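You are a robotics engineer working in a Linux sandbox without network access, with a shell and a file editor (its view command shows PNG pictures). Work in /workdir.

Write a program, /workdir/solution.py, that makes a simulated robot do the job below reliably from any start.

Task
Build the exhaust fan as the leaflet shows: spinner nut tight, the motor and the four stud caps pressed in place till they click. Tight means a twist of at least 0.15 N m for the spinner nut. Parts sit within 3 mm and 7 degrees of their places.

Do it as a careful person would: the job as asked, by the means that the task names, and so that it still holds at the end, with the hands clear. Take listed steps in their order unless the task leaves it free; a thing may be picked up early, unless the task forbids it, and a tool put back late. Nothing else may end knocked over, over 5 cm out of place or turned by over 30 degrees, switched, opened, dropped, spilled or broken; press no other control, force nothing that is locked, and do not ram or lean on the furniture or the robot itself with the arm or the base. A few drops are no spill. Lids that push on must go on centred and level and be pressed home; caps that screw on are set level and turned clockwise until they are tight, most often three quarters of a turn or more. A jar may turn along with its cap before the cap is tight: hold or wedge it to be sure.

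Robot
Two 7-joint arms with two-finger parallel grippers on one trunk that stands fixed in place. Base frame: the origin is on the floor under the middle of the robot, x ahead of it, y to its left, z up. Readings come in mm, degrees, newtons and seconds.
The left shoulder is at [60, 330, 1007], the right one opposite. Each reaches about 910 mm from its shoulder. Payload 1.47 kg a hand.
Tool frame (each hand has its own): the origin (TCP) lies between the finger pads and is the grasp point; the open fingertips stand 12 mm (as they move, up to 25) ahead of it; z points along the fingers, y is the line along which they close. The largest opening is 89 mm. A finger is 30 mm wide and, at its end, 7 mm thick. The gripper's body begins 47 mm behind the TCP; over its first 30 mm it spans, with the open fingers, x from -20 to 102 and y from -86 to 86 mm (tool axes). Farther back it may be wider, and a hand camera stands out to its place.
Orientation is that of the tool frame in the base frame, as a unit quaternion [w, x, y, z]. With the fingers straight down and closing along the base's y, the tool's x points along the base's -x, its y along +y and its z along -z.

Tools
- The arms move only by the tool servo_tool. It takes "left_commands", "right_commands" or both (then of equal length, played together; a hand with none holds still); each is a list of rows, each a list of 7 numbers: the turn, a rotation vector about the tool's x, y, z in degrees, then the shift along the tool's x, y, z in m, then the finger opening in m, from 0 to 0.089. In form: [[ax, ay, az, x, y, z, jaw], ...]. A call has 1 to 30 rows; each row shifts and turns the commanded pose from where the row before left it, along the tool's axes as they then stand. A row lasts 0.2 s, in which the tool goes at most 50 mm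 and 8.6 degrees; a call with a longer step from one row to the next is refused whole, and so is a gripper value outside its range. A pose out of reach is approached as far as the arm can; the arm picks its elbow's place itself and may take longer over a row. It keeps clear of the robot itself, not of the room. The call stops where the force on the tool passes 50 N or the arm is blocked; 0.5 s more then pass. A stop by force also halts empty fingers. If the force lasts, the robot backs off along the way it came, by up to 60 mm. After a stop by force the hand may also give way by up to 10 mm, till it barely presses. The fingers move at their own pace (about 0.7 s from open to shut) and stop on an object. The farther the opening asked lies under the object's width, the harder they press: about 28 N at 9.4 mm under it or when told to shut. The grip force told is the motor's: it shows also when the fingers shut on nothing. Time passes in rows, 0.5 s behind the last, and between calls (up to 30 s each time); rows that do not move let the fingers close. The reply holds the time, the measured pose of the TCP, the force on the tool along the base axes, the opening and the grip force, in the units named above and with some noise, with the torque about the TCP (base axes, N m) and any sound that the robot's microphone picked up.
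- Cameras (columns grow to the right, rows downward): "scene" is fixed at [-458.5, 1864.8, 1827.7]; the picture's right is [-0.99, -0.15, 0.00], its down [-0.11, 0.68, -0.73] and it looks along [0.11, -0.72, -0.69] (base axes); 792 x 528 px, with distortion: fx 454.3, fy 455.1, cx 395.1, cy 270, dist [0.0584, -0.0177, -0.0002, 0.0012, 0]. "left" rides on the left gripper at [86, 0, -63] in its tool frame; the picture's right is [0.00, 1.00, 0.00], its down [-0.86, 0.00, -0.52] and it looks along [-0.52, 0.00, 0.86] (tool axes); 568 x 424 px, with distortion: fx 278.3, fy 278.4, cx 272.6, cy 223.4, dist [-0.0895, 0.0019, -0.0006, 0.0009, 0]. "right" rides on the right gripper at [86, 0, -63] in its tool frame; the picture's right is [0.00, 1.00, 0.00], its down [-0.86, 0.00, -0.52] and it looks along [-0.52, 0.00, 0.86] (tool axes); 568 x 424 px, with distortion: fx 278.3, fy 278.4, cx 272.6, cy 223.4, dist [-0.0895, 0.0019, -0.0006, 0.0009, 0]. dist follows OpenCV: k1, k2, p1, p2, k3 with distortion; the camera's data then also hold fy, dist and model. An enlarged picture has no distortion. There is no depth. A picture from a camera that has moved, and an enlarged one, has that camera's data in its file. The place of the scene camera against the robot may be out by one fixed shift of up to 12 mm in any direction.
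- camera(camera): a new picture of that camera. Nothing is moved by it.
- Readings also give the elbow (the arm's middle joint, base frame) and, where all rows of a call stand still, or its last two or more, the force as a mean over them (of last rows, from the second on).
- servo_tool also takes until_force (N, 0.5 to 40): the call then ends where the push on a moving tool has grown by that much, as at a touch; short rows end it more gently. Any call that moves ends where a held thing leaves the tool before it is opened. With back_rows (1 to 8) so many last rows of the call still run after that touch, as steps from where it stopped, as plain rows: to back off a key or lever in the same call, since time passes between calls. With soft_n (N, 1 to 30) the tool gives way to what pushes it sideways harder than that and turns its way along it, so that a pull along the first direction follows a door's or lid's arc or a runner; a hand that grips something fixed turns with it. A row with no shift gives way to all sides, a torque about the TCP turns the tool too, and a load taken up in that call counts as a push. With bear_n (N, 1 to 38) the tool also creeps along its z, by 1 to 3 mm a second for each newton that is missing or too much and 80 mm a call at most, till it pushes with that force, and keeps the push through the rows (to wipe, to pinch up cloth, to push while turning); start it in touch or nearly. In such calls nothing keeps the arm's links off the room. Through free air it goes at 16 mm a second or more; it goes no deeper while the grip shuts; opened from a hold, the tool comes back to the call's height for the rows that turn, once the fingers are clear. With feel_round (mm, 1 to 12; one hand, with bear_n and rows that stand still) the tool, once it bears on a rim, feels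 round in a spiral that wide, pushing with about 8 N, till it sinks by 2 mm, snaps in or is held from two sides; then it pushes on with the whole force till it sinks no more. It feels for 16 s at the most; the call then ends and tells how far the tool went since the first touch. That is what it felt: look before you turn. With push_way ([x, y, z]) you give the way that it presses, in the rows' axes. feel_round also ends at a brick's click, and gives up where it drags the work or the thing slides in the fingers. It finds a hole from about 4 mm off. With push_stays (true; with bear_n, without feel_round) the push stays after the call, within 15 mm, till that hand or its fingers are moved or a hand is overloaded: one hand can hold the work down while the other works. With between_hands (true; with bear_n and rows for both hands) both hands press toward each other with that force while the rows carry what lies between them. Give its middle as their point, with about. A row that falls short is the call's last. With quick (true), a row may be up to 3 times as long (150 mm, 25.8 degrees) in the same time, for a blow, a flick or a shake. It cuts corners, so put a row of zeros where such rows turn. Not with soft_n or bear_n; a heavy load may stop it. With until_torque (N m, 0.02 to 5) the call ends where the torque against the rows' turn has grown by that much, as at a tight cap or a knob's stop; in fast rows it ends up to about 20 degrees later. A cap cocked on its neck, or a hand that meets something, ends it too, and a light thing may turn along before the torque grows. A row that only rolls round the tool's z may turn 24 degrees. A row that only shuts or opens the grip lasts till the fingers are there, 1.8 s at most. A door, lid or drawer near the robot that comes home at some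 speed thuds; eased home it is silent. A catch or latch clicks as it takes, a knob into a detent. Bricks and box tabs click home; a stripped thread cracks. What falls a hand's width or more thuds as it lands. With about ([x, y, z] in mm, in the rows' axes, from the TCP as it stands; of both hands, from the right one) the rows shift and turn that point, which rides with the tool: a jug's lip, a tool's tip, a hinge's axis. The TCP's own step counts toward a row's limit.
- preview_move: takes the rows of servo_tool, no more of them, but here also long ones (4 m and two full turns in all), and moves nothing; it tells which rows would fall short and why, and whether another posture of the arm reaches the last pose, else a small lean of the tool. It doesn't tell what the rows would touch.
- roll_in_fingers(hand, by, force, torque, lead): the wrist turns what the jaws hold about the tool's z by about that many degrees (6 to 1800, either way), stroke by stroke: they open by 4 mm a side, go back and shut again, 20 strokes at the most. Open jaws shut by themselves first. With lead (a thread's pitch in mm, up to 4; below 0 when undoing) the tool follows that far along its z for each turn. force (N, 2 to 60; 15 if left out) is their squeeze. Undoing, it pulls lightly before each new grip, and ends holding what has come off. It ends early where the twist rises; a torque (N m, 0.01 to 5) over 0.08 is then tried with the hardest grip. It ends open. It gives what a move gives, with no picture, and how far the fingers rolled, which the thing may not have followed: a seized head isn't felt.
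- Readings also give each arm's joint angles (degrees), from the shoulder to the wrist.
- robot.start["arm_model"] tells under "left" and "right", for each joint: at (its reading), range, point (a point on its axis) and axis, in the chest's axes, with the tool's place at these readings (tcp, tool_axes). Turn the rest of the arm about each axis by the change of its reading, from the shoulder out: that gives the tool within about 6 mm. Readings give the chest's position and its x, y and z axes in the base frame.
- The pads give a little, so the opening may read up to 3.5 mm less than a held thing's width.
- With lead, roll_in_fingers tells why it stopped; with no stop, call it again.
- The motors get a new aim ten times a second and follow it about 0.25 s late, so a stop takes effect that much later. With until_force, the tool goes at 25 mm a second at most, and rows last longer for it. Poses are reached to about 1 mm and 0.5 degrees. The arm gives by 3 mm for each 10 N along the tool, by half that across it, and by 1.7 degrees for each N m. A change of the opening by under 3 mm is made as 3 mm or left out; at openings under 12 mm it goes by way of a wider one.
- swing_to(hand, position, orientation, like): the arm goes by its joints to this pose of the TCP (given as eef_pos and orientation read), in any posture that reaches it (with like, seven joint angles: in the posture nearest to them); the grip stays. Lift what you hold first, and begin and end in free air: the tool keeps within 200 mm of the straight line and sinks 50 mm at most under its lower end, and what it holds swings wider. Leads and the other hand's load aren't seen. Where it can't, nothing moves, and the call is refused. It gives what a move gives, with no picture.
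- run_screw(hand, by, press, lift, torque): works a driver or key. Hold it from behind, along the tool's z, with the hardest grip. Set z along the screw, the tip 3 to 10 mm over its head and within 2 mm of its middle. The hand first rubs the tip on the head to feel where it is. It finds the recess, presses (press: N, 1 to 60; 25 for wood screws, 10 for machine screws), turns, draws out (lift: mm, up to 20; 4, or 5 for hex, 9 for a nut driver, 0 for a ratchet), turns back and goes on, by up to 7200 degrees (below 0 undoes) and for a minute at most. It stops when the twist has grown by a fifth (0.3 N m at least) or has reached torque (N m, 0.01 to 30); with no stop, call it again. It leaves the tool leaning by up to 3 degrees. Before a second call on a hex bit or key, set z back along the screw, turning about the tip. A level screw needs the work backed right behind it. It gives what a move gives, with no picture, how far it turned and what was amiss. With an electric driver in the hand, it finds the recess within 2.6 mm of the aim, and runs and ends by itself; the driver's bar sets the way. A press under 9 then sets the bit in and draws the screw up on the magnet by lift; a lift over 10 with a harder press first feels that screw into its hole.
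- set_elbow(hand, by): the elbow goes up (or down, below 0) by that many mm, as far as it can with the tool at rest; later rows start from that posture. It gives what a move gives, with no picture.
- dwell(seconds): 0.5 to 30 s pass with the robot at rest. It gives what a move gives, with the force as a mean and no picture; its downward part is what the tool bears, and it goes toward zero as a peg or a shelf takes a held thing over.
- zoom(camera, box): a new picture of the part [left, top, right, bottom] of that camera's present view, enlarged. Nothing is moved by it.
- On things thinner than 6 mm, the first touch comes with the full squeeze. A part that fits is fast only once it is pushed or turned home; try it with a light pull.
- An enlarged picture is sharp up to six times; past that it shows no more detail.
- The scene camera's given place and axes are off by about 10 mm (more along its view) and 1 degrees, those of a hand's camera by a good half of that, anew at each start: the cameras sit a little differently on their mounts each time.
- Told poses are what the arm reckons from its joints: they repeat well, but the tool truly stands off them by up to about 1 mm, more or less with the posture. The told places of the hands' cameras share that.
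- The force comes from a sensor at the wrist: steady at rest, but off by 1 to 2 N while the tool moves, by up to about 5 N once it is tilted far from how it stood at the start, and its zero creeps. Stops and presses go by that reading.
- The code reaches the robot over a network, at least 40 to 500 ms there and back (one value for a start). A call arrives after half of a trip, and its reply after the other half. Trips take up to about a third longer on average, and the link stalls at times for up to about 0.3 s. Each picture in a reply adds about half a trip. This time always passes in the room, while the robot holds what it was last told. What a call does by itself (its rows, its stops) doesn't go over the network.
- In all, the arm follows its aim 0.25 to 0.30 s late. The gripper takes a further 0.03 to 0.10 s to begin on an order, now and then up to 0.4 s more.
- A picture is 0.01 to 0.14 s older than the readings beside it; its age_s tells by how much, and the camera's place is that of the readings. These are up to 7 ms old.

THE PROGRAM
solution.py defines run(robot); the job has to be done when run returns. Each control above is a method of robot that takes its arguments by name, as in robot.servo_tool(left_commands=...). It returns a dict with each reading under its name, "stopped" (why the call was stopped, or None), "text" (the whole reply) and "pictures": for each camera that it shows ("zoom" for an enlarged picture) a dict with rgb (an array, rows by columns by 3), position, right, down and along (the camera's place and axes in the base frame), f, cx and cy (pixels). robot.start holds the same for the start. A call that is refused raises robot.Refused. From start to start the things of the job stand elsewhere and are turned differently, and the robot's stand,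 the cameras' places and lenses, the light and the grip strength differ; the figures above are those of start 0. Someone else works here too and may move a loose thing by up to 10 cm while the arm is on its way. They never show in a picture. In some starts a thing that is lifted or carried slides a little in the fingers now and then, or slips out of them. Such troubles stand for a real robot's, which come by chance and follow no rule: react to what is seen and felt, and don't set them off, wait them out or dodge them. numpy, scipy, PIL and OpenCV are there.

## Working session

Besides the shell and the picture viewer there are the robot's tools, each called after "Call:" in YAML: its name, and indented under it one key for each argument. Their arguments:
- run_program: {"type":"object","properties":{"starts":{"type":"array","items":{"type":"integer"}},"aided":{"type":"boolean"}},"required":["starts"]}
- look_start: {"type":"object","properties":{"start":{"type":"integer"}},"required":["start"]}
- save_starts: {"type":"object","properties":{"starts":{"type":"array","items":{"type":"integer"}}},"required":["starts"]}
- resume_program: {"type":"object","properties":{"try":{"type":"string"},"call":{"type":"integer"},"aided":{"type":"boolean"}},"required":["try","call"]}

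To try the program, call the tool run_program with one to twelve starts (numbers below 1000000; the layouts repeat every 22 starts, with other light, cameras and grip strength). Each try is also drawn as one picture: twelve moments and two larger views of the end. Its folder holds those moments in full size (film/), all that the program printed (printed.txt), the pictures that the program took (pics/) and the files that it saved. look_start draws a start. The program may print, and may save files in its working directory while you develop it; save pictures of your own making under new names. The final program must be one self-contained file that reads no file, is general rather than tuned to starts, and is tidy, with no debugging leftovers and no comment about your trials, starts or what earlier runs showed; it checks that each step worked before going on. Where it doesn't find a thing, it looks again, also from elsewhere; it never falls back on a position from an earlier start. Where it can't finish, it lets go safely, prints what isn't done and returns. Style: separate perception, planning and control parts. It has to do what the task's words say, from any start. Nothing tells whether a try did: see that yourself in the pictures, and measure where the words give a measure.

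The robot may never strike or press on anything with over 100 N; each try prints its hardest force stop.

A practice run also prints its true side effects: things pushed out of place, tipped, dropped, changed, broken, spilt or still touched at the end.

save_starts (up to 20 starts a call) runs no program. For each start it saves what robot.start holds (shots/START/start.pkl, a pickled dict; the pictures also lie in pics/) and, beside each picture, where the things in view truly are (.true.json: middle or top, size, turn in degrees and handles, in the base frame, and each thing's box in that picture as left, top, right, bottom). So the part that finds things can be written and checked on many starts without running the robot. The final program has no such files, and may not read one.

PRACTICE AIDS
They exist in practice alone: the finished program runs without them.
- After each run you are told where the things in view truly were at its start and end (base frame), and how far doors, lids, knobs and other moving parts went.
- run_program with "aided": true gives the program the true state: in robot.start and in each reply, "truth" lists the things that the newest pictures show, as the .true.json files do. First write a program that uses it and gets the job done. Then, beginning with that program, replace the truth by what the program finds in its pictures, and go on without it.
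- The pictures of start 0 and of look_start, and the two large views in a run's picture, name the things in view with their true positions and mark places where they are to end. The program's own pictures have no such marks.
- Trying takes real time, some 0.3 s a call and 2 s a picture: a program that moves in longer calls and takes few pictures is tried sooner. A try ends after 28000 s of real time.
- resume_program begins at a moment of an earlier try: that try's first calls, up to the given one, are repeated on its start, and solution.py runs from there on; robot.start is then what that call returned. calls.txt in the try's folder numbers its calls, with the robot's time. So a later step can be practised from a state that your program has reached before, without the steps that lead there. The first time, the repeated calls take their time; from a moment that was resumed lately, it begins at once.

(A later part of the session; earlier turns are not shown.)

```bash
cd /workdir; cat src/30_fit.py src/35_scene.py
```

```text
# ======================================================================================
# Perception: fitting shapes to pictures
# ======================================================================================

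EDGE_FLOOR = 3.0
TRUSTED_POINTS = 60
SWELL = 0.06
FINE_REACHES, WIDE_REACHES = (8, 5, 3, 2.5), (14, 10, 7, 5, 3, 2.5)
MOUNT_SLACK = np.array([8, 8, 8, 0.7, 0.7, 0.7])


class View:
    """An undistorted picture of a hand camera."""

    BINS = 8

    def __init__(self, picture, mount, gap):
        self.rgb = picture["rgb"]
        self.f = picture["f"]
        self.centre = np.array([picture["cx"], picture["cy"]])
        axes = Rotation.from_matrix(np.c_[picture["right"], picture["down"], picture["along"]])
        self.told = pose(picture["position"], axes=axes.as_matrix())
        self.mount = mount
        self.tool = self.told @ inverse(CAMERA_IN_TOOL)
        self.fingers = [Body(FINGER, self.tool @ pose(yaw=side) @ pose([0, gap / 2, tip_reach(gap)]))
                        for side in (0, 180)]
        self.size = np.array(self.rgb.shape[1::-1])
        self.image = cv2.GaussianBlur(np.float32(self.rgb), (0, 0), 0.8)
        self._maps = {}

    @property
    def camera(self):
        return self.told @ self.mount.error

    def project(self, points):
        local = carry(inverse(self.camera), points)
        return self.f * local[..., :2] / np.maximum(local[..., 2:], 1.0) + self.centre

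    def sight(self, pixels):
        slopes = (np.asarray(pixels, float) - self.centre) / self.f
        return np.concatenate([slopes, np.ones(slopes.shape[:-1] + (1,))], axis=-1) @ self.camera[:3, :3].T

    def on_level(self, pixels, z):
        """Where the sight lines through pixels meet the level z."""
        eye, sight = self.camera[:3, 3], self.sight(pixels)
        return eye + sight * (z - eye[2]) / np.minimum(sight[..., 2:], -1e-3)

    def scale_at(self, point):
        """Pixels per millimetre at a point."""
        return self.f / max(carry(inverse(self.camera), point)[2], 1.0)

    def inside(self, pixels, margin=3):
        return np.all((pixels >= margin) & (pixels <= self.size - 1 - margin), axis=-1)

    def may_hide(self, body, points):
        corners = body.corners
        near, far = self.project(corners), self.project(points)
        apart = (near.min(axis=0) > far.max(axis=0)).any() or (near.max(axis=0) < far.min(axis=0)).any()
        return not apart and corners[:, 2].max() > points[:, 2].min()

    def cover(self, bodies):
        """The pixels that bodies take up."""
        mask = np.zeros(self.size[::-1], np.uint8)
        for body in bodies:
            corners = self.project(carry(body.pose, body.shape.triangles))
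            for triangle in np.int32(np.clip(corners, -4000, 4000) * 8):
                cv2.fillConvexPoly(mask, triangle, 1, shift=3)
        return mask

    @cached_property
    def warmth(self):
        """The log of red over blue, which shadows hardly change."""
        return np.log((self.image[..., 0] + 4) / (self.image[..., 2] + 4))

    def shows(self, colour):
        """The pixels of a colour, given as a range of warmth against the table's."""
        low, high = np.add(colour, self.mount.wood_warmth)
        return (self.warmth > low) & (self.warmth < high)

    def sample(self, image, pixels):
        u, v = np.clip(np.round(pixels), 0, self.size - 1).astype(int).T
        return image[v, u]

    def edge_maps(self, shrink):
        """How clearly an edge runs through each pixel, for each direction of its normal."""
        if shrink not in self._maps:
            image = cv2.resize(self.image, None, fx=1 / shrink, fy=1 / shrink, interpolation=cv2.INTER_AREA)
            dx, dy = (cv2.Sobel(image, cv2.CV_32F, *order, scale=1 / 8) for order in ((1, 0), (0, 1)))
            xx, xy, yy = (dx * dx).mean(axis=2), (dx * dy).mean(axis=2), (dy * dy).mean(axis=2)
            strength = np.sqrt(xx + yy)
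            floor = max(1.5, 3.0 * float(np.median(strength)))
            clear = strength ** 2 / (strength ** 2 + floor ** 2)
            maps = []
            for angle in np.arange(self.BINS) * 2 * np.pi / self.BINS:
                along = ((xx - yy) * np.cos(angle) + 2 * xy * np.sin(angle)) / (xx + yy + 1e-6)
                agree = clear * np.clip(along, 0, 1) ** 2
                maps.append(cv2.GaussianBlur(np.float32(agree), (0, 0), 0.7))
            self._maps[shrink] = np.array(maps)
        return self._maps[shrink]

    def profiles(self, pixels, normals, reach):
        """The colour change along each normal, at half-pixel steps out to `reach`; it counts more in the dark."""
        steps = np.arange(-reach - 0.5, reach + 0.6, 0.5)
        tangents = normals @ [[0, 1], [-1, 0]]
        lines = 0
        for side in (-1.5, 0.0, 1.5):
            at = np.float32((pixels + side * tangents)[:, None] + normals[:, None] * steps[:, None])
            lines = lines + cv2.remap(self.image, at[..., 0], at[..., 1], cv2.INTER_LINEAR,
                                      borderMode=cv2.BORDER_REPLICATE) / 3
        gain = np.sqrt(150 / np.clip(lines.mean(axis=(1, 2)) + 10, 30, 150))
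        return steps[1:-1], np.sqrt(((lines[:, 2:] - lines[:, :-2]) ** 2).mean(axis=2)) * gain[:, None]


class Mount:
    """How a camera truly sits on its hand, against the place that the robot tells, and its colour cast."""

    def __init__(self):
        self.error = np.eye(4)
        self.wood_warmth = None


class Body:
    """A shape at a pose. `slack` is how far it may be from there: three shifts, then three turns.

    The slack's axes are those of the base, turned about the vertical by `heading`.
    """

    def __init__(self, shape, place, slack=None, heading=0.0):
        self.shape, self.pose, self.prior = shape, place, place
        self.support = 0.0
        self.stiffness = None
        if slack is not None:
            axes = np.kron(np.eye(2), rotation(UP * heading))
            self.stiffness = axes @ np.diag(np.power(slack, -2.0)) @ axes.T

    @property
    def corners(self):
        return carry(self.pose, self.shape.corners)


class Outline:
    """The edge points of a body that show in a view; of a dark body, a rough outline holds only the silhouette."""

    def __init__(self, view, body, others=(), rough=False):
        self.view, self.body = view, body
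        place, eye = body.pose, view.camera[:3, 3]
        index = body.shape.shown(carry(inverse(place), eye))
        points = carry(place, body.shape.points[index])
        keep = view.inside(view.project(points))
        index, points = index[keep], points[keep]
        for other in {id(b): b for b in (body, *others, *view.fingers)}.values():
            if len(points) and view.may_hide(other, points):
                back = inverse(other.pose)
                keep = ~other.shape.hides(carry(back, eye), carry(back, points))
                index, points = index[keep], points[keep]
        self.index = index
        self.update()
        if rough and body.shape.dark and len(index):
            cover = view.cover([body])
            sides = [view.sample(cover, self.pixels + reach * self.normals) for reach in (-2.5, 2.5)]
            self.index = index[sides[0] != sides[1]]
            self.update()

    def update(self):
        place, shape = self.body.pose, self.body.shape
        self.points = carry(place, shape.points[self.index])
        self.pixels = self.view.project(self.points)
        run = self.view.project(self.points + 0.1 * shape.tangents[self.index] @ place[:3, :3].T) - self.pixels
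        self.normals = unit(run) @ [[0, 1], [-1, 0]]

    def match(self, reach):
        """Offsets along the normals to the nearest clear edges of the picture, with weights."""
        steps, change = self.view.profiles(self.pixels, self.normals, reach)
        middle = change[:, 1:-1]
        peaks = (middle >= change[:, :-2]) & (middle > change[:, 2:])
        clear = middle ** 2 / (middle ** 2 + EDGE_FLOOR ** 2)
        merit = peaks * clear * middle ** 0.25 * np.exp(-2 * (steps[1:-1] / reach) ** 2)
        best, rows = merit.argmax(axis=1), np.arange(len(merit))
        low, top, high = (change[rows, best + k] for k in range(3))
        fine = 0.25 * (high - low) / np.maximum(2 * top - low - high, 1e-6)
        return steps[best + 1] + np.clip(fine, -0.3, 0.3), (clear * peaks)[rows, best]

    def support(self):
        """The share of the points that lie on clear edges."""
        if not len(self.index):
            return 0.0
        offsets, clear = self.match(FINE_REACHES[-1])
        return (clear * (np.abs(offsets) < 1.5)).sum() / max(len(clear), 20)

    def pull(self):
        """How far each point's pixel goes along its normal for a shift of the point in space."""
        camera = self.view.camera
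        local = carry(inverse(camera), self.points)
        slope = np.c_[self.normals, -(self.normals * local[:, :2]).sum(axis=1) / local[:, 2]]
        return (slope * self.view.f / local[:, 2:]) @ camera[:3, :3].T

    def swell(self):
        """How far each pixel goes along its normal when blur and glare make the body look larger."""
        outward = unit(self.pixels - self.pixels.mean(axis=0))
        return (outward * self.normals).sum(axis=1) * SWELL * self.view.scale_at(self.points.mean(axis=0))


def nudged(place, step):
    return pose(place[:3, 3] + step[:3], axes=rotation(step[3:]) @ place[:3, :3])


def departure(place, start):
    return np.r_[place[:3, 3] - start[:3, 3], rotation_vector(place[:3, :3] @ start[:3, :3].T)]


def refine(sights, reaches=FINE_REACHES, mount=None):
    """Moves the bodies with slack (and the camera's mount) till their edges lie on those of the pictures.

    `sights` holds (view, bodies to fit, bodies that may hide them).
    """
    bodies = list({id(b): b for _, fitted, _ in sights for b in fitted}.values())
    free = [b for b in bodies if b.stiffness is not None]
    column = {id(b): 6 * i for i, b in enumerate(free)}
    stiffness = block_diag(*[b.stiffness for b in free], *([np.diag(MOUNT_SLACK ** -2.0)] if mount else []))
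    for reach in reaches:
        outlines = [Outline(view, body, [b for b in (*fitted, *hiding) if b is not body], rough=reach > 3)
                    for view, fitted, hiding in sights for body in fitted]
        outlines = [o for o in outlines if len(o.index) > 5]
        for _ in range(3):
            off = [departure(b.pose, b.prior) for b in free]
            off = np.concatenate(off + ([departure(mount.error, np.eye(4))] if mount else []))
            normal, target = stiffness.copy(), -stiffness @ off
            tally = {id(b): np.zeros(2) for b in bodies}
            for outline in outlines:
                outline.update()
                view, body = outline.view, outline.body
                offsets, clear = outline.match(reach)
                tally[id(body)] += (clear * (np.abs(offsets) < 1.5)).sum(), len(clear)
                weights = clear / (1 + (offsets / (0.3 * reach)) ** 2) ** 2
                weights *= min(1.0, TRUSTED_POINTS / len(weights))
                pull, rows = outline.pull(), np.zeros((len(offsets), len(off)))
                if id(body) in column:
                    arm, at = outline.points - body.pose[:3, 3], column[id(body)]
                    rows[:, at:at + 6] = np.c_[pull, np.radians(np.cross(arm, pull))]
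                if mount:
                    arm, axes = outline.points - view.camera[:3, 3], view.told[:3, :3]
                    rows[:, -6:] = -np.c_[pull @ axes, np.radians(np.cross(arm, pull) @ axes)]
                swell = outline.swell()
                shared = rows.T @ (weights * swell) / (weights @ swell ** 2 + 1)
                normal += rows.T @ (rows * weights[:, None]) - np.outer(shared, rows.T @ (weights * swell))
                target += rows.T @ (weights * offsets) - shared * (weights * swell @ offsets)
            step = np.linalg.solve(normal, target)
            for body in free:
                body.pose = nudged(body.pose, step[column[id(body)]:][:6])
            if mount:
                mount.error = nudged(mount.error, step[-6:])
    for body in bodies:
        found, total = tally[id(body)]
        body.support = found / max(total, 20)


def best_shift(outlines, radius, shrink):
    """The shift in the picture, within `radius` pixels, that puts outlines on the most edges."""
    span = int(np.ceil(radius / shrink))
    padded = np.pad(outlines[0].view.edge_maps(shrink), ((0, 0), (span, span + 1), (span, span + 1)))
    pixels, normals = np.vstack([o.pixels for o in outlines]), np.vstack([o.normals for o in outlines])
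    every = max(1, len(pixels) // 300)
    cells = np.round((pixels[::every] + 0.5) / shrink - 0.5).astype(int)
    bins = np.round(np.arctan2(normals[::every, 1], normals[::every, 0]) / np.pi * View.BINS).astype(int)
    score = np.zeros((2 * span + 1,) * 2, np.float32)
    for (u, v), k in zip(cells, bins % View.BINS):
        score += padded[k, v:v + 2 * span + 1, u:u + 2 * span + 1]
    grid = np.arange(-span, span + 1)
    score *= grid[:, None] ** 2 + grid ** 2 <= span ** 2
    v, u = np.unravel_index(score.argmax(), score.shape)
    return score[v, u] / max(len(cells), 20), np.array([u - span, v - span]) * float(shrink)


def slid(view, place, middle, shift):
    """A pose slid along the level so that its point `middle` moves by `shift` in the picture."""
    return shifted(place, view.on_level(view.project(middle) + shift, middle[2]) - middle)


def best_matches(view, bodies, radius, hiding=(), tries=3, reaches=FINE_REACHES, grain=0.5):
    """Slides each body up to `radius` onto the picture's edges, in steps of `grain`, and refines the most promising.

    Gives those, the best first.
    """
    for body in bodies:
        centre = body.corners.mean(axis=0)
        scale = view.scale_at(centre)
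        outline = Outline(view, body, hiding, rough=True)
        if len(outline.index) > 15:
            shrink = int(np.clip(round(scale * grain), 1, 8 * grain))
            body.support, shift = best_shift([outline], radius * scale, shrink)
            body.pose = slid(view, body.pose, centre, shift)
    promising = sorted(bodies, key=lambda body: -body.support)[:tries]
    for body in promising:
        refine([(view, [body], hiding)], reaches)
    return sorted(promising, key=lambda body: -body.support)


def register(view, body, radius, variants=(np.eye(4),), hiding=()):
    """Fits a body that may lie up to `radius` from its pose, starting from each variant of that pose."""
    centre = body.shape.corners.mean(axis=0)
    guesses = [copy(body) for _ in variants]
    for guess, variant in zip(guesses, variants):
        guess.pose = body.pose @ pose(centre) @ variant @ pose(-centre)
    return best_matches(view, guesses, radius, hiding, tries=5)[0]


def variations(turns=(0,), lifts=(0,), pitches=(0,), axis=(0, 1, 0)):
    return [pose(UP * lift, axes=rotation(np.multiply(axis, pitch)) @ rotation(UP * turn))
            for turn in turns for lift in lifts for pitch in pitches]


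def best_lean(view, body, step, hiding=()):
    """A fit, or one that leans about `step` away from it where that is clearly better."""
    leans = [pose(axes=rotation(direction(heading) * step)) for heading in range(0, 360, 45)]
    other = register(view, Body(body.shape, body.pose, (15, 15, 8, 15, 15, 15)), 6, leans, hiding)
    return other if other.support > body.support + 0.1 else body


def calibrate(views):
    """Finds the camera's mount from pictures of the fingers; tells whether they then fit."""
    view, mount = views[0], views[0].mount
    guesses = []
    for depth in np.arange(-27, 28, 3):
        mount.error = pose(UP * depth)
        scale = view.scale_at(carry(view.tool, UP * 10))
        score, shift = best_shift([Outline(view, finger, rough=True) for finger in view.fingers], 20 * scale, 2)
        guesses.append((score, pose([*(-shift / scale), depth])))
    results = []
    for _, mount.error in sorted(guesses, key=lambda guess: -guess[0])[:4]:
        refine([(v, v.fingers, []) for v in views], WIDE_REACHES, mount)
        results.append((np.mean([finger.support for v in views for finger in v.fingers]), mount.error))
    support, mount.error = max(results, key=lambda result: result[0])
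    return support > 0.5


# ======================================================================================
# Perception: what is known of the scene, and close looks at it
# ======================================================================================

CLEAR_FIT, GOOD_FIT, FAIR_FIT = 0.65, 0.5, 0.35
SPINNING = (HUB, GUARD)     # parts that can turn about their axis in the fingers, where that shows
USUAL_TABLE = 740.0         # where the first look expects the table's top, which is then measured


class Setback(Exception):
    """Something is not as expected; the job takes stock and goes on from what it then sees."""


class Chart:
    """Where bare table and trays were seen."""

    STEP = 4.0
    TRAY_FLOOR, TRAY_RIM = 4.0, 14.0
    CELLS = np.stack(np.meshgrid(np.arange(360, 960, STEP), np.arange(-640, 780, STEP), indexing="ij"), axis=-1)

    def __init__(self):
        self.bare, self.blue = np.zeros((2, *self.CELLS.shape[:2]), np.uint8)
        self.trays = []

    def add(self, view, table):
        clear = cv2.dilate(view.cover(view.fingers), np.ones((9, 9))) == 0
        for seen, colour, z in ((self.bare, WOOD, table), (self.blue, BLUE, table + 10)):
            pixels = view.project(np.insert(self.CELLS.reshape(-1, 2), 2, z, axis=1))
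            found = view.sample(view.shows(colour) & clear, pixels) & view.inside(pixels)
            seen |= cv2.medianBlur(np.uint8(found).reshape(seen.shape), 3)
        count, labels = cv2.connectedComponents(self.blue)
        patches = [self.CELLS[labels == label] for label in range(1, count)]
        self.trays = [cv2.boxPoints(cv2.minAreaRect(np.float32(patch))) for patch in patches if len(patch) > 700]

    def rims(self, table):
        outlines = [tray - inset * unit(tray - tray.mean(axis=0)) for tray in self.trays for inset in (2, 6, 10)]
        sides = [np.linspace(a, b, 110) for line in outlines for a, b in zip(line, np.roll(line, 1, axis=0))]
        return np.insert(np.vstack([np.zeros((0, 2)), *sides]), 2, table + self.TRAY_RIM, axis=1)

    def floor_at(self, point):
        spot = float(point[0]), float(point[1])
        return self.TRAY_FLOOR * any(cv2.pointPolygonTest(tray, spot, False) > 0 for tray in self.trays)

    def top(self):
        """Points (x, y) all over the table's top."""
        return self.CELLS[cv2.morphologyEx(self.bare | self.blue, cv2.MORPH_OPEN, np.ones((11, 11))) > 0]

    def table_pixels(self, view, table):
        """The pixels of a view that lie within the outline of the table's top."""
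        mask, pixels = np.zeros(view.size[::-1], np.uint8), view.project(np.insert(self.top(), 2, table, axis=1))
        return cv2.fillConvexPoly(mask, cv2.convexHull(np.int32(pixels)), 1) if len(pixels) else mask

    def free_spots(self):
        """Rows of x, y and the radius of bare table around them."""
        room = cv2.distanceTransform(np.pad(self.bare, 1), cv2.DIST_L2, 5)[1:-1, 1:-1] * self.STEP
        return np.c_[self.CELLS[room > 0], room[room > 0]]


class Part:
    """A part that lies loose or, once it has a socket, rides on its host; `local` is its pose there."""

    def __init__(self, kind, place):
        self.kind, self.shape = kind, kind.shape
        self.host = self.socket = None
        self.local = place
        self.checked = False        # seen in its place
        self.fast = False           # clicked or tight
        self.efforts = 0            # how often it was pressed or turned
        self.faulty = False         # given up on

    @property
    def pose(self):
        return self.local if self.host is None else self.host.pose @ self.local

    @property
    def position(self):
        return self.pose[:3, 3]

    @property
    def corners(self):
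        return carry(self.pose, self.shape.corners)

    @property
    def middle(self):
        return carry(self.pose, self.shape.cloud.mean(axis=0))

    def come_loose(self, place):
        self.host, self.socket, self.local = None, None, place
        self.checked = self.fast = self.faulty = False
        self.efforts = 0


class Scene:
    def __init__(self):
        self.parts = []
        self.table = USUAL_TABLE
        self.chart = Chart()
        self.misses = []            # tool poses at which a grasp has failed

    @property
    def frame(self):
        return self.first(FRAME)

    def first(self, kind):
        return next((part for part in self.parts if part.kind is kind), None)

    def occupant(self, socket):
        return next((part for part in self.parts if part.socket is socket), None)

    def loose(self, kind):
        return [part for part in self.parts if part.kind is kind and part.socket is None]

    def fitted(self, kind):
        return [part for part in self.parts if part.kind is kind and part.socket]

    def missing(self):
        """The kinds of which not all parts are known."""
        needed = [socket.kind for socket in SOCKETS]
        return [kind for kind in dict.fromkeys(needed)
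                if sum(part.kind is kind for part in self.parts) < needed.count(kind)]

    def knows(self, point, kinds):
        """Whether a loose part of one of the kinds is known to lie at a point."""
        return any(flat_distance(point, part.middle) < 12 for kind in kinds for part in self.loose(kind))

    def in_ring(self, part):
        return flat_distance(part.position, self.frame.position) < RING_RADIUS + 15

    def misses_at(self, tool):
        """How often a grasp has failed near a tool pose."""
        return sum(np.linalg.norm(tool[:3, 3] - miss[:3, 3]) < 8 and np.trace(tool[:3, :3].T @ miss[:3, :3]) > 2.95
                   for miss in self.misses)

    def forget_loose(self):
        self.parts = [part for part in self.parts if part.kind is FRAME or part.socket]
        self.chart = Chart()

    def note(self, part, body, least=GOOD_FIT):
        """Takes over where a part was seen. The fan moves as a whole, and only the hub turns in it."""
        if body.support < least:
            raise Setback(f"the {part.kind.name} is not seen where it should be")
        if part.host is None and part.kind is not FRAME:
            part.local = body.pose
            return
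        if part.kind in (FRAME, HUB):
            part.local = part.local @ pose(yaw=yaw_of(body.pose) - yaw_of(part.pose))
        self.frame.local = shifted(self.frame.local, (body.pose[:3, 3] - part.position) * [1, 1, part.kind is FRAME])
        self.table = self.frame.position[2]

    def others(self, *left_out):
        return [part for part in self.parts if part not in left_out]

    def surfaces(self, *left_out):
        clouds = [carry(part.pose, part.shape.cloud) for part in self.others(*left_out)]
        return np.vstack([np.zeros((0, 3)), *clouds])

    def obstacles(self, *left_out):
        return np.vstack([self.chart.rims(self.table), self.surfaces(*left_out)])

    def floor_at(self, point):
        return self.table + self.chart.floor_at(point)

    def landing(self, view, pixel, height):
        """Where a point seen at a pixel lies if it is `height` over whatever is under it."""
        surfaces = self.surfaces()
        for z in np.arange(self.table + 90, self.table - 1, -2.0):
            point = view.on_level(pixel, z + height)
            ground = nearby(surfaces, point, 4)[:, 2].max(initial=self.floor_at(point))
            if z <= ground + 1:
                break
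        return view.on_level(pixel, ground + height if z > ground - 3 else z + height)


def sight_frame(hand, frame, hiding):
    body = Body(frame.shape, frame.pose, (8, 8, 3, 0.3, 0.3, 5))
    return register(hand.look(body.corners, 10), body, 8, variations((-4, -2, 0, 2, 4)), hiding)


def sight_loose(hand, part, hiding, radius):
    """Fits a part that lies within `radius` of its known pose."""
    body = Body(part.shape, part.pose, (radius, radius, 3, 1.5, 1.5, 8))
    view = hand.look(body.corners, 0.7 * radius)
    turns = (-6, -3, 0, 3, 6) if part.kind.symmetry else (0,)
    body = register(view, body, radius, variations(turns, (-5, -2.5, 0, 2.5, 5)), hiding)
    return body if body.support > CLEAR_FIT else best_lean(view, body, 3, hiding)


def sight_closely(hand, part, hiding):
    body = Body(part.shape, part.pose, (1.5, 1.5, 0.5, 1, 1, 2))
    return register(hand.look(body.corners, 4), body, 2, hiding=hiding)


def sight_held(hand, part, hold):
    """Fits the part in the fingers, where it may have slid down, tipped and turned."""
    corners = carry(hand.pose @ inverse(hold), part.shape.corners)
    view = hand.look(np.vstack([corners, corners - UP * 8]), 3)
    place = view.tool @ inverse(hold)
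    body = Body(part.shape, place, (1.0, 0.5, 4, 1.5, 4, 4 if part.kind in SPINNING else 1.5), heading_of(view.tool))
    body = register(view, body, 3, variations(lifts=(-10, -7.5, -5, -2.5, 0), pitches=(-6, 0, 6), axis=hold[:3, 1]))
    return register(view, body, 1, variations(np.arange(-15, 16, 1.5))) if part.kind in SPINNING else body


def follow_vanes(view, scene):
    """Turns the hub's known pose to where its vanes show."""
    hub, vanes = scene.first(HUB), scene.fitted(VANE)
    clear = view.cover([*scene.loose(VANE), *scene.loose(NUT), *view.fingers]) == 0
    points = np.vstack([carry(vane.local, VANE.shape.cloud) for vane in vanes])
    orange, turns, shares = view.shows(ORANGE), np.arange(-36, 36, 0.5), []
    for turn in turns:
        pixels = view.project(carry(hub.pose @ pose(yaw=turn), points))
        seen = view.inside(pixels) & view.sample(clear, pixels)
        shares.append(view.sample(orange, pixels)[seen].sum() / (seen.sum() + 5))
    hub.local = hub.local @ pose(yaw=turns[np.convolve(shares, np.hanning(13), "same").argmax()])


def fit_host(view, host, scene):
    """Fits a part of the fan that takes another; the hub may have turned and tipped on its shaft."""
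    tip, twist, turns = 0.3, 1.5, (0,)
    if host.kind is HUB:
        tip, twist, turns = 1.5, 10, range(-32, 37, 4)
        if scene.fitted(VANE):
            follow_vanes(view, scene)
            twist, turns = (6, range(-8, 9, 4)) if len(scene.fitted(VANE)) < 5 else (0.1, (0,))
    body = Body(host.shape, host.pose, (3, 3, 0.7, tip, tip, twist))
    return register(view, body, 5, variations(turns, (-1.5, 0, 1.5)), scene.others(host))


def fit_seated(view, part, hiding):
    """Fits a part that is somewhere on its way into its socket."""
    body = Body(part.shape, part.pose, (1, 1, 6, 4, 4, 5))
    lifts, droops = np.arange(0, part.socket.entry, 2.5), (0, 5) if part.kind is VANE else (0,)
    return register(view, body, 2, variations(lifts=lifts, pitches=droops), hiding)
```

```bash
cd /workdir; cat src/40_survey.py src/50_plan.py
```

```text
# ======================================================================================
# Perception: finding things from above
# ======================================================================================

FACING = -90.0              # of a part's alike sides, the one nearest to this yaw counts as its front
SURE_STANDING, SURE_TUMBLED, LIKELY = 0.67, 0.75, 0.58     # merits
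FARTHEST = 880.0            # how far from a shoulder things are looked for
MOST_RIDDLES = 6            # that are worked out for each missing kind at a time


@dataclass
class Riddle:
    """A close look at a patch that may be a part of some kinds, and how well a standing one fits there."""

    view: View
    point: np.ndarray
    kinds: list
    merit: float


def in_reach(points):
    away = [np.hypot(*np.moveaxis(points[..., :2] - shoulder[:2], -1, 0)) for shoulder in SHOULDERS.values()]
    return np.min(away, axis=0) < FARTHEST


def measure_wood(view, table):
    """Sets the camera's colour cast from the commonest warmth, which is the table's."""
    pixels = np.moveaxis(np.indices(view.size[::-1])[::-1], 0, -1)
    counts, edges = np.histogram(view.warmth[in_reach(view.on_level(pixels, table))], np.arange(-0.5, 1.5, 0.02))
    view.mount.wood_warmth = edges[np.convolve(counts, np.ones(5), "same").argmax()] + 0.01


def facing(kind, place, yaw=FACING):
    if lean_of(place) > 45:
        return place
    return min((place @ turn for turn in kind.alike), key=lambda p: abs(wrap(yaw_of(p) - yaw)))


def search_frame(view, table):
    """The best fit of the frame anywhere in a wide view."""
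    middle = view.on_level(view.centre, table)
    guesses = [Body(FRAME.shape, pose(middle + UP * lift, yaw), (200, 200, 10, 0.5, 0.5, 10))
               for yaw in range(0, 90, 5) for lift in (-10, 0, 10)]
    return best_matches(view, guesses, 220, tries=4)[0]


def emblem(kind):
    """What shows of a part in its colour."""
    return KNOB if kind is GUARD else kind.shape


def may_be(kind, area):
    """Whether a patch of an area (mm2) can be a part of a kind."""
    size = np.prod(np.ptp(emblem(kind).corners[:, :2], axis=0))
    return size / 5 < area < size * 2 + 400


def unexplained(view, colour, scene, radius):
    """Areas and places of the patches of a colour, near the view's middle, that no known part accounts for."""
    middle = view.on_level(view.centre, scene.table)
    scale = view.scale_at(middle)
    known = [Body(emblem(part.kind), part.pose) if part.socket else part
             for part in scene.others(scene.frame) if part.kind.colour is colour or not part.socket]
    disc = cv2.getStructuringElement(cv2.MORPH_ELLIPSE, (2 * int(3.5 * scale) + 1,) * 2)
    mask = np.uint8(view.shows(colour)) & ~cv2.dilate(view.cover([*known, *view.fingers]), disc)
    mask &= scene.chart.table_pixels(view, scene.table)
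    brightness, patches = view.image.mean(axis=2), []
    for layer in (mask, mask & (brightness < 0.8 * np.median(brightness)))[:1 + (colour is GREY)]:
        _, _, stats, pixels = cv2.connectedComponentsWithStats(cv2.morphologyEx(layer, cv2.MORPH_OPEN, disc))
        for area, point in zip(stats[1:, 4] / scale ** 2, view.on_level(pixels[1:], scene.table + 15)):
            if not any(flat_distance(point, other) < 4 and size < 2 * area for size, other in patches):
                patches.append((area, point))
    return [(area, point) for area, point in sorted(patches, key=lambda patch: -patch[0])
            if flat_distance(point, middle) < radius and in_reach(point)]


def fit_turn(view, kind, place):
    """Fits a part near a pose, at any turn about its axis: first in coarse turns, then in fine ones."""
    middle = pose(emblem(kind).cloud.mean(axis=0))
    radius, step = 6 + np.ptp(emblem(kind).corners[:, 0]) / 5, 2.0 if kind is GUARD else 12.0
    turns = np.arange(0, kind.symmetry or 1, step)
    for _ in range(2 if kind.symmetry else 1):
        guesses = [Body(kind.shape, place @ middle @ pose(yaw=turn) @ inverse(middle), (15, 15, 3, 3, 3, 15))
                   for turn in turns]
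        body = best_matches(view, guesses, radius, tries=2, reaches=WIDE_REACHES)[0]
        turns = yaw_of(inverse(place) @ body.pose) + np.linspace(-0.75, 0.75, 13) * step
    return body


def fit_upright(view, kind, pixel, scene):
    """The fit of a standing part around a pixel, or of a slightly leaning one where that is clearly better."""
    middle = emblem(kind).cloud.mean(axis=0)
    body = fit_turn(view, kind, pose(scene.landing(view, pixel, middle[2]) - middle))
    return [body if kind is CAP or body.support < FAIR_FIT else best_lean(view, body, 10)]


def fit_tumbled(view, kind, pixel, scene):
    """The best fits of a part around a pixel, out of all the ways it may lie."""
    ground, guesses = scene.landing(view, pixel, 8)[2] - 8, []
    sway = 0.1 if kind is CAP else 15
    for lean in kind.leans:
        headings = np.linspace(0, 360, max(1, round(24 * np.sin(np.radians(lean)))), endpoint=False)
        for heading, turn in product(headings, range(0, kind.symmetry or 1, 15)):
            lying = pose(axes=rotation(direction(heading) * lean)) @ pose(yaw=turn)
            lying = lying @ pose(-emblem(kind).cloud.mean(axis=0))
            middle = view.on_level(pixel, ground - carry(lying, kind.shape.corners)[:, 2].min())
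            guesses.append(Body(emblem(kind), shifted(lying, middle), (15, 15, 8, sway, sway, 15)))
    size = np.ptp(emblem(kind).corners[:, 0])
    bodies = best_matches(view, guesses, 6 + size / 3, (), 20, (20, *WIDE_REACHES), max(0.5, size / 60))
    return [fit_turn(view, kind, body.pose) for body in bodies[:3]] if kind is GUARD else bodies


def colour_share(view, kind, body):
    """How much of a body's pixels have its colour, leaving out glare."""
    cover = cv2.erode(view.cover([Body(emblem(kind), body.pose)]), np.ones((5, 5))) > 0
    cover &= (view.cover(view.fingers) == 0) & (view.image.max(axis=2) < 240)
    return (view.shows(kind.colour) & cover).sum() / max(cover.sum(), 50)


def shows_bore(view, place):
    """Whether the end of a cap that is taken for its top has a hole."""
    hole, ring = (view.sample(view.image, view.project(carry(place, circle(radius, CAP.height)))).mean()
                  for radius in (1.2, 4.8))
    return hole < 0.6 * ring


def identify(view, pixel, kinds, scene, fit):
    """The merit and the part that fit best around a pixel; a part that would have to float or sink counts less."""
    supports, answers = cKDTree(scene.surfaces()), []
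    for kind in kinds:
        for body in fit(view, kind, pixel, scene):
            points = carry(body.pose, kind.shape.cloud)
            over_floor = points[:, 2].min() - scene.floor_at(points.mean(axis=0))
            gap = min(over_floor, supports.query(points)[0].min())
            colour = min(1.0, colour_share(view, kind, body) / (0.7 if kind is CAP else 0.85))
            edges = (body.support + Outline(view, body, rough=True).support()) / 2
            sight = view.sight(pixel)
            place = shifted(body.pose, sight / sight[2] * max(0.0, -over_floor))
            answers.append((edges * colour ** 2 / (1 + (gap / 10) ** 2), kind, place))
    merit, kind, place = max(answers, key=lambda answer: answer[0])
    if kind is CAP and not 45 < lean_of(place) < 135:
        other_end = place @ pose(UP * CAP.height, axes=rotation([180, 0, 0]))
        upright, inverted = sorted((place, other_end), key=lean_of)
        place = inverted if shows_bore(view, upright) else upright
    return merit, Part(kind, facing(kind, place))


def solve_riddles(riddles, scene):
    """The merits and the missing parts that, fallen anyhow, may explain the looks at no standing part."""
    answers = []
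    for kind in scene.missing():
        looks = [riddle for riddle in riddles if kind in riddle.kinds and not scene.knows(riddle.point, riddle.kinds)]
        for riddle in sorted(looks, key=lambda look: -look.merit)[:MOST_RIDDLES]:
            answers.append(identify(riddle.view, riddle.view.project(riddle.point), [kind], scene, fit_tumbled))
    return answers


def adopt(answers, scene, least):
    """Takes the best answers of at least some merit for the missing parts."""
    for merit, part in sorted(answers, key=lambda answer: -answer[0]):
        alike = [kind for kind in {socket.kind for socket in SOCKETS} if kind.colour is part.kind.colour]
        fitted = any(np.linalg.norm(part.middle - other.middle) < 10 for other in scene.fitted(part.kind))
        if merit > least and part.kind in scene.missing() and not fitted and not scene.knows(part.middle, alike):
            scene.parts.append(part)


# ======================================================================================
# Planning
# ======================================================================================

EASY_STRETCH, FULL_STRETCH = 612.0, 634.0
FULL_ROLL, FULL_TILT = 145.0, 56.0
UPRIGHT_REACH = 692.0       # how far from the left shoulder the fan's axis may be
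FINGER_PLAY = 12.0          # how much wider than a part the fingers open
TIGHT_PLAY = 6.0            # the same for a part that lies awkwardly


def wrist_roll(side, tool):
    """How far the wrist has to roll from the middle of its range."""
    return wrap(heading_of(tool) - bearing(tool[:3, 3] - SHOULDERS[side]))


def stretch(side, tool):
    """The distance from shoulder to wrist that a tool pose asks for."""
    x, y, z = carry(inverse(tool), SHOULDERS[side])
    return np.hypot(np.hypot(x, y) - 76, z + 247)


def viewpoint(point, distance, heading, tilt):
    """The tool pose from which the camera looks straight at a point."""
    axes = attitude(heading, tilt)
    return pose(point - axes @ carry(CAMERA_IN_TOOL, UP * distance), axes=axes)


def fingertip_pose(grip, turn, tilt, ahead):
    """The tool's pose in the part's frame, with the middle of the fingertips `ahead` of the grip's centre."""
    tip = pose([grip.centre, 0, grip.floor + FINGER_HALF_WIDTH * np.sin(np.radians(tilt))], axes=attitude(turn, tilt))
    return shifted(tip, ahead * direction(turn)) @ pose(-UP * tip_reach(grip.width))


def grasp_pose(grip, turn, tilt):
    return fingertip_pose(grip, turn, tilt, 4 * np.sin(np.radians(tilt)))


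def thumb_pose(thumb, turn, tilt):
    """Tilted fingers press with their lowest corner."""
    return fingertip_pose(thumb, turn, tilt, FINGER_HALF_WIDTH * np.cos(np.radians(tilt)) if tilt else 0.0)


def clearance(tool, shut, opened, points):
    """How far points stay from the gripper while its fingers go between two openings."""
    if not len(points):
        return np.inf
    x, y, z = carry(inverse(tool), points).T
    side, back = np.abs(y), z - max(tip_reach(shut), tip_reach(opened))
    gaps = [np.maximum.reduce([np.abs(x) - half_width, shut / 2 - side, side - opened / 2 - thickness, back + start])
            for half_width, thickness, start in ((FINGER_HALF_WIDTH, 7, 0), (7.8, 14, 8), (16, 30, 38))]
    gaps += [np.maximum.reduce([x - 110, rear - x, side - 86, z + start]) for rear, start in ((-20, 47), (-55, 77))]
    return float(np.min(gaps))


def lowest_point(tool, width):
    """The height of the gripper's lowest point while its fingers work on something of a width."""
    outer = (width + FINGER_PLAY) / 2 + 7
    hull = [*product((-FINGER_HALF_WIDTH, FINGER_HALF_WIDTH), (-outer, outer), [tip_reach(width)]),
            *product((-20, 110), (-86, 86), [-47]), *product([-55], (-86, 86), [-77])]
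    return carry(tool, hull)[:, 2].min()


def reach_cost(side, tool):
    length, roll = stretch(side, shifted(tool, UP * 20)), abs(wrist_roll(side, tool))
    if length > FULL_STRETCH or roll > FULL_ROLL:
        return np.inf
    return max(0.0, length - EASY_STRETCH) / 12 + (roll / 110) ** 2


def pose_cost(side, tool, width, obstacles, floor, play=FINGER_PLAY):
    """How awkward it is to work the fingers at a tool pose; infinite where it can't be done."""
    if tilt_of(tool) > FULL_TILT or not np.isfinite(reach_cost(side, tool)):
        return np.inf
    room = lowest_point(tool, width) - floor + 1
    if room > 0.2:
        room = min(room, clearance(tool, width, width + play, obstacles))
    return reach_cost(side, tool) + max(0.0, 4 - room) / 2 if room > 0.2 else np.inf


@dataclass(frozen=True)
class Transfer:
    """How one hand takes a part to a goal; `hold` is the tool's pose in the part's frame."""

    cost: float
    side: str
    width: float
    hold: np.ndarray
    goal: np.ndarray
    righting: bool = False      # the part is let go leaning, to fall upright

    @property
    def opening(self):
        return self.width + (TIGHT_PLAY if self.righting else FINGER_PLAY)


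@lru_cache(maxsize=None)
def holds_of(kind):
    """The grips, tool poses and costs that don't meet the part itself."""
    holds = []
    for grip in kind.grips:
        for turn, tilt in product(grip.turns, range(0, grip.steepest + 1, 5)):
            hold = grasp_pose(grip, turn, tilt)
            if clearance(hold, grip.width + 2, grip.width + FINGER_PLAY, kind.shape.cloud) > 0.5:
                holds.append((grip, hold, grip.flaw + tilt / 15))
    return holds


@lru_cache(maxsize=None)
def pinches_of(kind):
    """The widths, tool poses and costs of the pinches, from all sides, that don't meet the part itself."""
    holds = []
    for pinch, swing, turn, aside, depth in product(kind.pinches, range(0, 360, 10), (0, 180),
                                                    range(-12, 13, 6), (3, 6, 10)):
        hold = pose(pinch.middle, axes=rotation(pinch.turn) @ rotation([0, swing, 0]))
        hold = hold @ pose([aside, 0, depth - tip_reach(pinch.width)], turn)
        if clearance(hold, pinch.width + 2, pinch.width + TIGHT_PLAY, kind.shape.cloud) > 0.5:
            holds += [(pinch.width, alike @ hold, abs(aside) / 10 + 6 / depth) for alike in kind.alike]
    return holds


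def rough_pinches(part):
    """The widths, tool poses and costs of pinches on any two opposite spots of a part as it lies."""
    points, holds = carry(part.pose, part.shape.points[::2]), []
    for heading, tilt, bank in product(range(0, 360, 10), (0, 15, 30, 45), (-15, 0, 15)):
        axes = attitude(heading, tilt) @ rotation([bank, 0, 0])
        x, y, z = (points @ axes).T
        for aside, tip in product(np.arange(x.min() - 10, x.max() + 11, 5), np.arange(z.min() + 5, z.max() + 3, 3)):
            outside = np.maximum(np.abs(x - aside) - FINGER_HALF_WIDTH, z - tip)
            touched, gripped = outside < 1, y[outside < -2]
            if len(gripped) < 20 or np.ptp(y[touched]) > min(np.ptp(gripped) + 2, FULL_OPENING - 15):
                continue
            ends = y[touched].min(), y[touched].max()
            first, second = (np.c_[x, z][touched & (np.abs(y - end) < 0.7)].mean(axis=0) for end in ends)
            width, skew = np.ptp(ends), np.linalg.norm(first - second) / np.ptp(ends)
            hold = inverse(part.pose) @ pose(axes=axes) @ pose([aside, np.mean(ends), tip - tip_reach(width)])
            if skew < 0.35 and clearance(hold, width + 2, width + TIGHT_PLAY, part.shape.cloud) > 0.5:
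                holds.append((width, hold, 8 * skew))
    return holds


def surroundings(kind, place, obstacles):
    """The obstacles near a part at a place, and the height of its lowest point."""
    floor = carry(place, kind.shape.corners)[:, 2].min()
    return nearby(obstacles[obstacles[:, 2] > floor], place[:3, 3], 190), floor


def hold_costs(side, kind, place, obstacles):
    """The cost of each hold (rows) from each of the part's alike sides (columns) at a place."""
    around = surroundings(kind, place, obstacles)
    return np.array([[pose_cost(side, place @ turn @ hold, grip.width, *around) for turn in kind.alike]
                     for grip, hold, _ in holds_of(kind)])


def best_transfer(side, kind, taking, leaving, goal):
    """The cheapest hold for both ends. A part that isn't round rather keeps the way it faces."""
    turned_over = 3.0 * (kind.symmetry > 0) * (1 - np.eye(len(kind.alike)))
    own = np.array([cost for _, _, cost in holds_of(kind)])
    costs = own[:, None, None] + taking[:, :, None] + leaving[:, None, :] + turned_over
    index, first, last = np.unravel_index(costs.argmin(), costs.shape)
    grip, hold, _ = holds_of(kind)[index]
    return Transfer(costs.min(), side, grip.width, kind.alike[first] @ hold,
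                    goal @ kind.alike[last] @ inverse(kind.alike[first]))


def socket_pose(scene, socket):
    return scene.first(socket.host).pose @ socket.place


def parking_places(scene, kind, obstacles, spare):
    """Poses on bare table in easy reach of both hands, if possible with `spare` mm of it around the part."""
    centre = kind.shape.corners.mean(axis=0) * [1, 1, 0]
    radius = np.hypot(*(kind.shape.corners - centre)[:, :2].T).max()
    spots = scene.chart.free_spots()
    spots = spots[spots[:, 2] > 0.75 * radius]
    if not len(spots):
        return []
    away = np.max([np.hypot(*(spots[:, :2] - shoulder[:2]).T) for shoulder in SHOULDERS.values()], axis=0)
    merit = np.minimum(spots[:, 2], radius + spare) - np.maximum(away - 650, 0) / 2 - away / 50
    for spot in spots[np.argsort(-merit)]:
        if not len(nearby(obstacles, spot, radius + 8)):
            return [pose([*spot[:2], scene.table], yaw) @ pose(-centre)
                    for yaw in (range(-180, 180, 30) if kind.symmetry else (0,))]
    return []


def plan_route(scene, part, socket):
    """The part's next move: by the left hand to its socket, or by the right to a parking place."""
    kind, obstacles, start = part.kind, scene.obstacles(part), settled(part.pose)
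    goal = socket_pose(scene, socket)
    leaving = hold_costs("left", kind, shifted(goal, UP * socket.release), obstacles)
    leaving[[tilt_of(hold) > socket.steepest + 1 for _, hold, _ in holds_of(kind)]] = np.inf
    direct = best_transfer("left", kind, hold_costs("left", kind, start, obstacles), leaving, goal)
    options = [(direct.cost, direct)]
    if direct.cost > 5:
        taking = hold_costs("right", kind, start, obstacles)
        for place in parking_places(scene, kind, obstacles, 15):
            fetch = best_transfer("right", kind, taking, hold_costs("right", kind, place, obstacles), place)
            if np.isfinite(fetch.cost):
                parked = hold_costs("left", kind, fetch.goal @ kind.rest[0], obstacles)
                options.append((fetch.cost + best_transfer("left", kind, parked, leaving, goal).cost + 2, fetch))
    cost, transfer = min(options, key=lambda option: option[0])
    return transfer if np.isfinite(cost) and scene.misses_at(start @ transfer.hold) < 2 else None


def release_tilts(scene, side, spot):
    """How the fingers may be tilted at a spot; nearly level only where the wrist is then clear of the table."""
    wrist = spot + 260 * direction(bearing(SHOULDERS[side] - spot))
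    return np.arange(-25, FULL_TILT if len(nearby(scene.chart.top(), wrist, 90)) else 81, 5)


def plan_righting(scene, part, pinches):
    """The move that brings a fallen or wedged part onto bare table, as nearly upright as a hand can turn it."""
    kind, obstacles = part.kind, scene.obstacles(part)
    places = parking_places(scene, kind, obstacles, 40)
    if not places:
        return None
    spot = carry(places[0], kind.shape.corners).mean(axis=0)
    tilts = {side: release_tilts(scene, side, spot) for side in SHOULDERS}
    around, picks = surroundings(kind, part.pose, obstacles), []
    for side, (width, hold, flaw) in product(SHOULDERS, pinches):
        tool = part.pose @ hold
        cost = pose_cost(side, tool, width, *around, TIGHT_PLAY)
        if np.isfinite(cost):
            cost += flaw + tilt_of(tool) / 15 + 5 * scene.misses_at(tool)
            for tilt in tilts[side]:
                lean = lean_of(attitude(0, tilt) @ hold[:3, :3].T)
                strain = abs(tilt) / 15 + 4 * (tilt > FULL_TILT)
                picks.append((cost + strain + (lean / 15) ** 2, side, width, hold, tilt))
    around, options = nearby(obstacles, spot, 190), []
    for cost, side, width, hold, tilt in sorted(picks, key=lambda pick: pick[0])[:300]:
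        for roll in range(-90, 91, 45) if tilt < FULL_TILT else (0,):
            tool = pose(axes=attitude(bearing(spot - SHOULDERS[side]) + roll, tilt))
            corners = carry(tool @ inverse(hold), kind.shape.corners)
            fall = max(0.0, corners[:, 2].min() - lowest_point(tool, width) + 2)
            tool = shifted(tool, [*(spot - corners.mean(axis=0))[:2], scene.table + fall - corners[:, 2].min()])
            if np.isfinite(reach_cost(side, tool)) and clearance(tool, width, width + FINGER_PLAY, around) > 3:
                options.append(Transfer(cost + fall / 3 + reach_cost(side, tool), side, width, hold,
                                        tool @ inverse(hold), True))
    return min(options, key=lambda option: option.cost, default=None)


def choose_part(scene, socket):
    """The loose part to bring to a socket and its next move: first one that lies in the fan, else the nearest."""
    parts = sorted(scene.loose(socket.kind), key=lambda part: flat_distance(part.position, SHOULDERS["left"]))
    astray = [part for part in parts if scene.in_ring(part)]
    plans = (lambda part: plan_route(scene, part, socket),
             lambda part: plan_righting(scene, part, pinches_of(part.kind)),
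             lambda part: plan_righting(scene, part, rough_pinches(part)))
    for group, plan in product((astray, parts), plans):
        for part in group:
            transfer = plan(part)
            if transfer:
                return part, transfer
    raise Setback(f"no way to take the {socket.kind.name}" if parts else f"no loose {socket.kind.name} is seen")


def hovering(part, transfer, height):
    """The tool pose on the way to a grasp from which the fingers are `height` over the part."""
    tool = settled(part.pose) @ transfer.hold
    way = UP - tool[2, 1] * tool[:3, 1]
    return shifted(tool, way / way[2] * (part.corners[:, 2].max() + height - lowest_point(tool, transfer.width)))


def plan_thumb(scene, part):
    """The tool pose at which the fingertips touch a fitted part from above."""
    thumb, obstacles = part.socket.thumb, nearby(scene.obstacles(part), part.position, 190)
    options = []
    for turn, heading, tilt in product(part.kind.alike, thumb.turns, range(0, thumb.steepest + 1, 5)):
        tool = level(part.pose) @ turn @ thumb_pose(thumb, heading, tilt)
        room = clearance(shifted(tool, UP * 2), thumb.width, thumb.width, obstacles)
        options.append((reach_cost("left", tool) + tilt / 10 + (0 if room > 0.5 else 100), tool))
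    return min(options, key=lambda option: option[0])[1]


def travel_level(start, target, hanging, radius, obstacles):
    """The lowest height at which the TCP may cross, with `hanging` mm below it out to `radius`."""
    way = (target - start)[:2]
    share = np.clip((obstacles[:, :2] - start[:2]) @ way / max(way @ way, 1e-6), 0, 1)
    aside = np.hypot(*(obstacles[:, :2] - start[:2] - share[:, None] * way).T)
    return max(obstacles[aside < radius + 12, 2].max(initial=0) + hanging + 12,
               obstacles[aside < 160, 2].max(initial=0) + 20)


def peek_offset(kind, tool):
    """A step aside after which the held part no longer hides its socket from the camera."""
    if kind in (GUARD, CAP):
        return np.zeros(3)
    across = direction(heading_of(tool) + 90)
    inward = -np.sign(across @ (tool[:3, 3] - SHOULDERS["left"]))
    return inward * across * 38 if kind is VANE else -direction(heading_of(tool)) * 30


def entry_attitude(kind, hold):
    """A vane that droops in the fingers goes on drooping: levelling it would lower the fingers onto the hub."""
    droop = np.clip(np.degrees(np.arcsin(hold[0, 2])), 0, 3.5) if kind is VANE else 0.0
    return pose(axes=rotation([0, droop, 0]))


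def socket_surroundings(host, socket):
    if socket.kind is CAP:
        return carry(host.pose @ socket.place, oblong(35, 35, 0))
    return carry(host.pose, oblong(42, 42, 8)) if socket.kind is MOTOR else host.corners


def inspection_pose(point):
    heading = bearing(point - SHOULDERS["left"])
    poses = [viewpoint(point, 170, heading, tilt) for tilt in range(0, 50, 5)]
    return next((tool for tool in poses if stretch("left", tool) < FULL_STRETCH - 6), poses[-1])


def plan_drag(scene):
    """The tool pose on the frame's ring and the shift that bring the fan within the left hand's upright reach."""
    frame = scene.frame
    toward = (SHOULDERS["left"] - frame.position) * [1, 1, 0]
    away = np.linalg.norm(toward)
    if away <= UPRIGHT_REACH:
        return None
    wanted = np.clip(away - 40, UPRIGHT_REACH - 14, UPRIGHT_REACH - 4)
    fan = [part for part in scene.parts if part is frame or part.socket]
    others = cKDTree(scene.obstacles(*fan)[:, :2])
    outline = carry(frame.pose, frame.shape.cloud)[:, :2]
    options = []
    for swerve in range(-40, 41, 5):
        way = direction(bearing(toward) + swerve)
        ahead = toward @ way
        length = ahead - np.sqrt(ahead ** 2 - away ** 2 + wanted ** 2)
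        room = min(others.query(outline + way[:2] * length * share)[0].min() for share in (0.5, 1))
        options.append((length + 2 * max(0.0, 8 - room), way, length))
    _, way, length = min(options, key=lambda option: option[0])
    tool = pose(frame.position + way * RING_RADIUS + UP * 57, axes=attitude(bearing(-way) + 90))
    return tool, way * length
```

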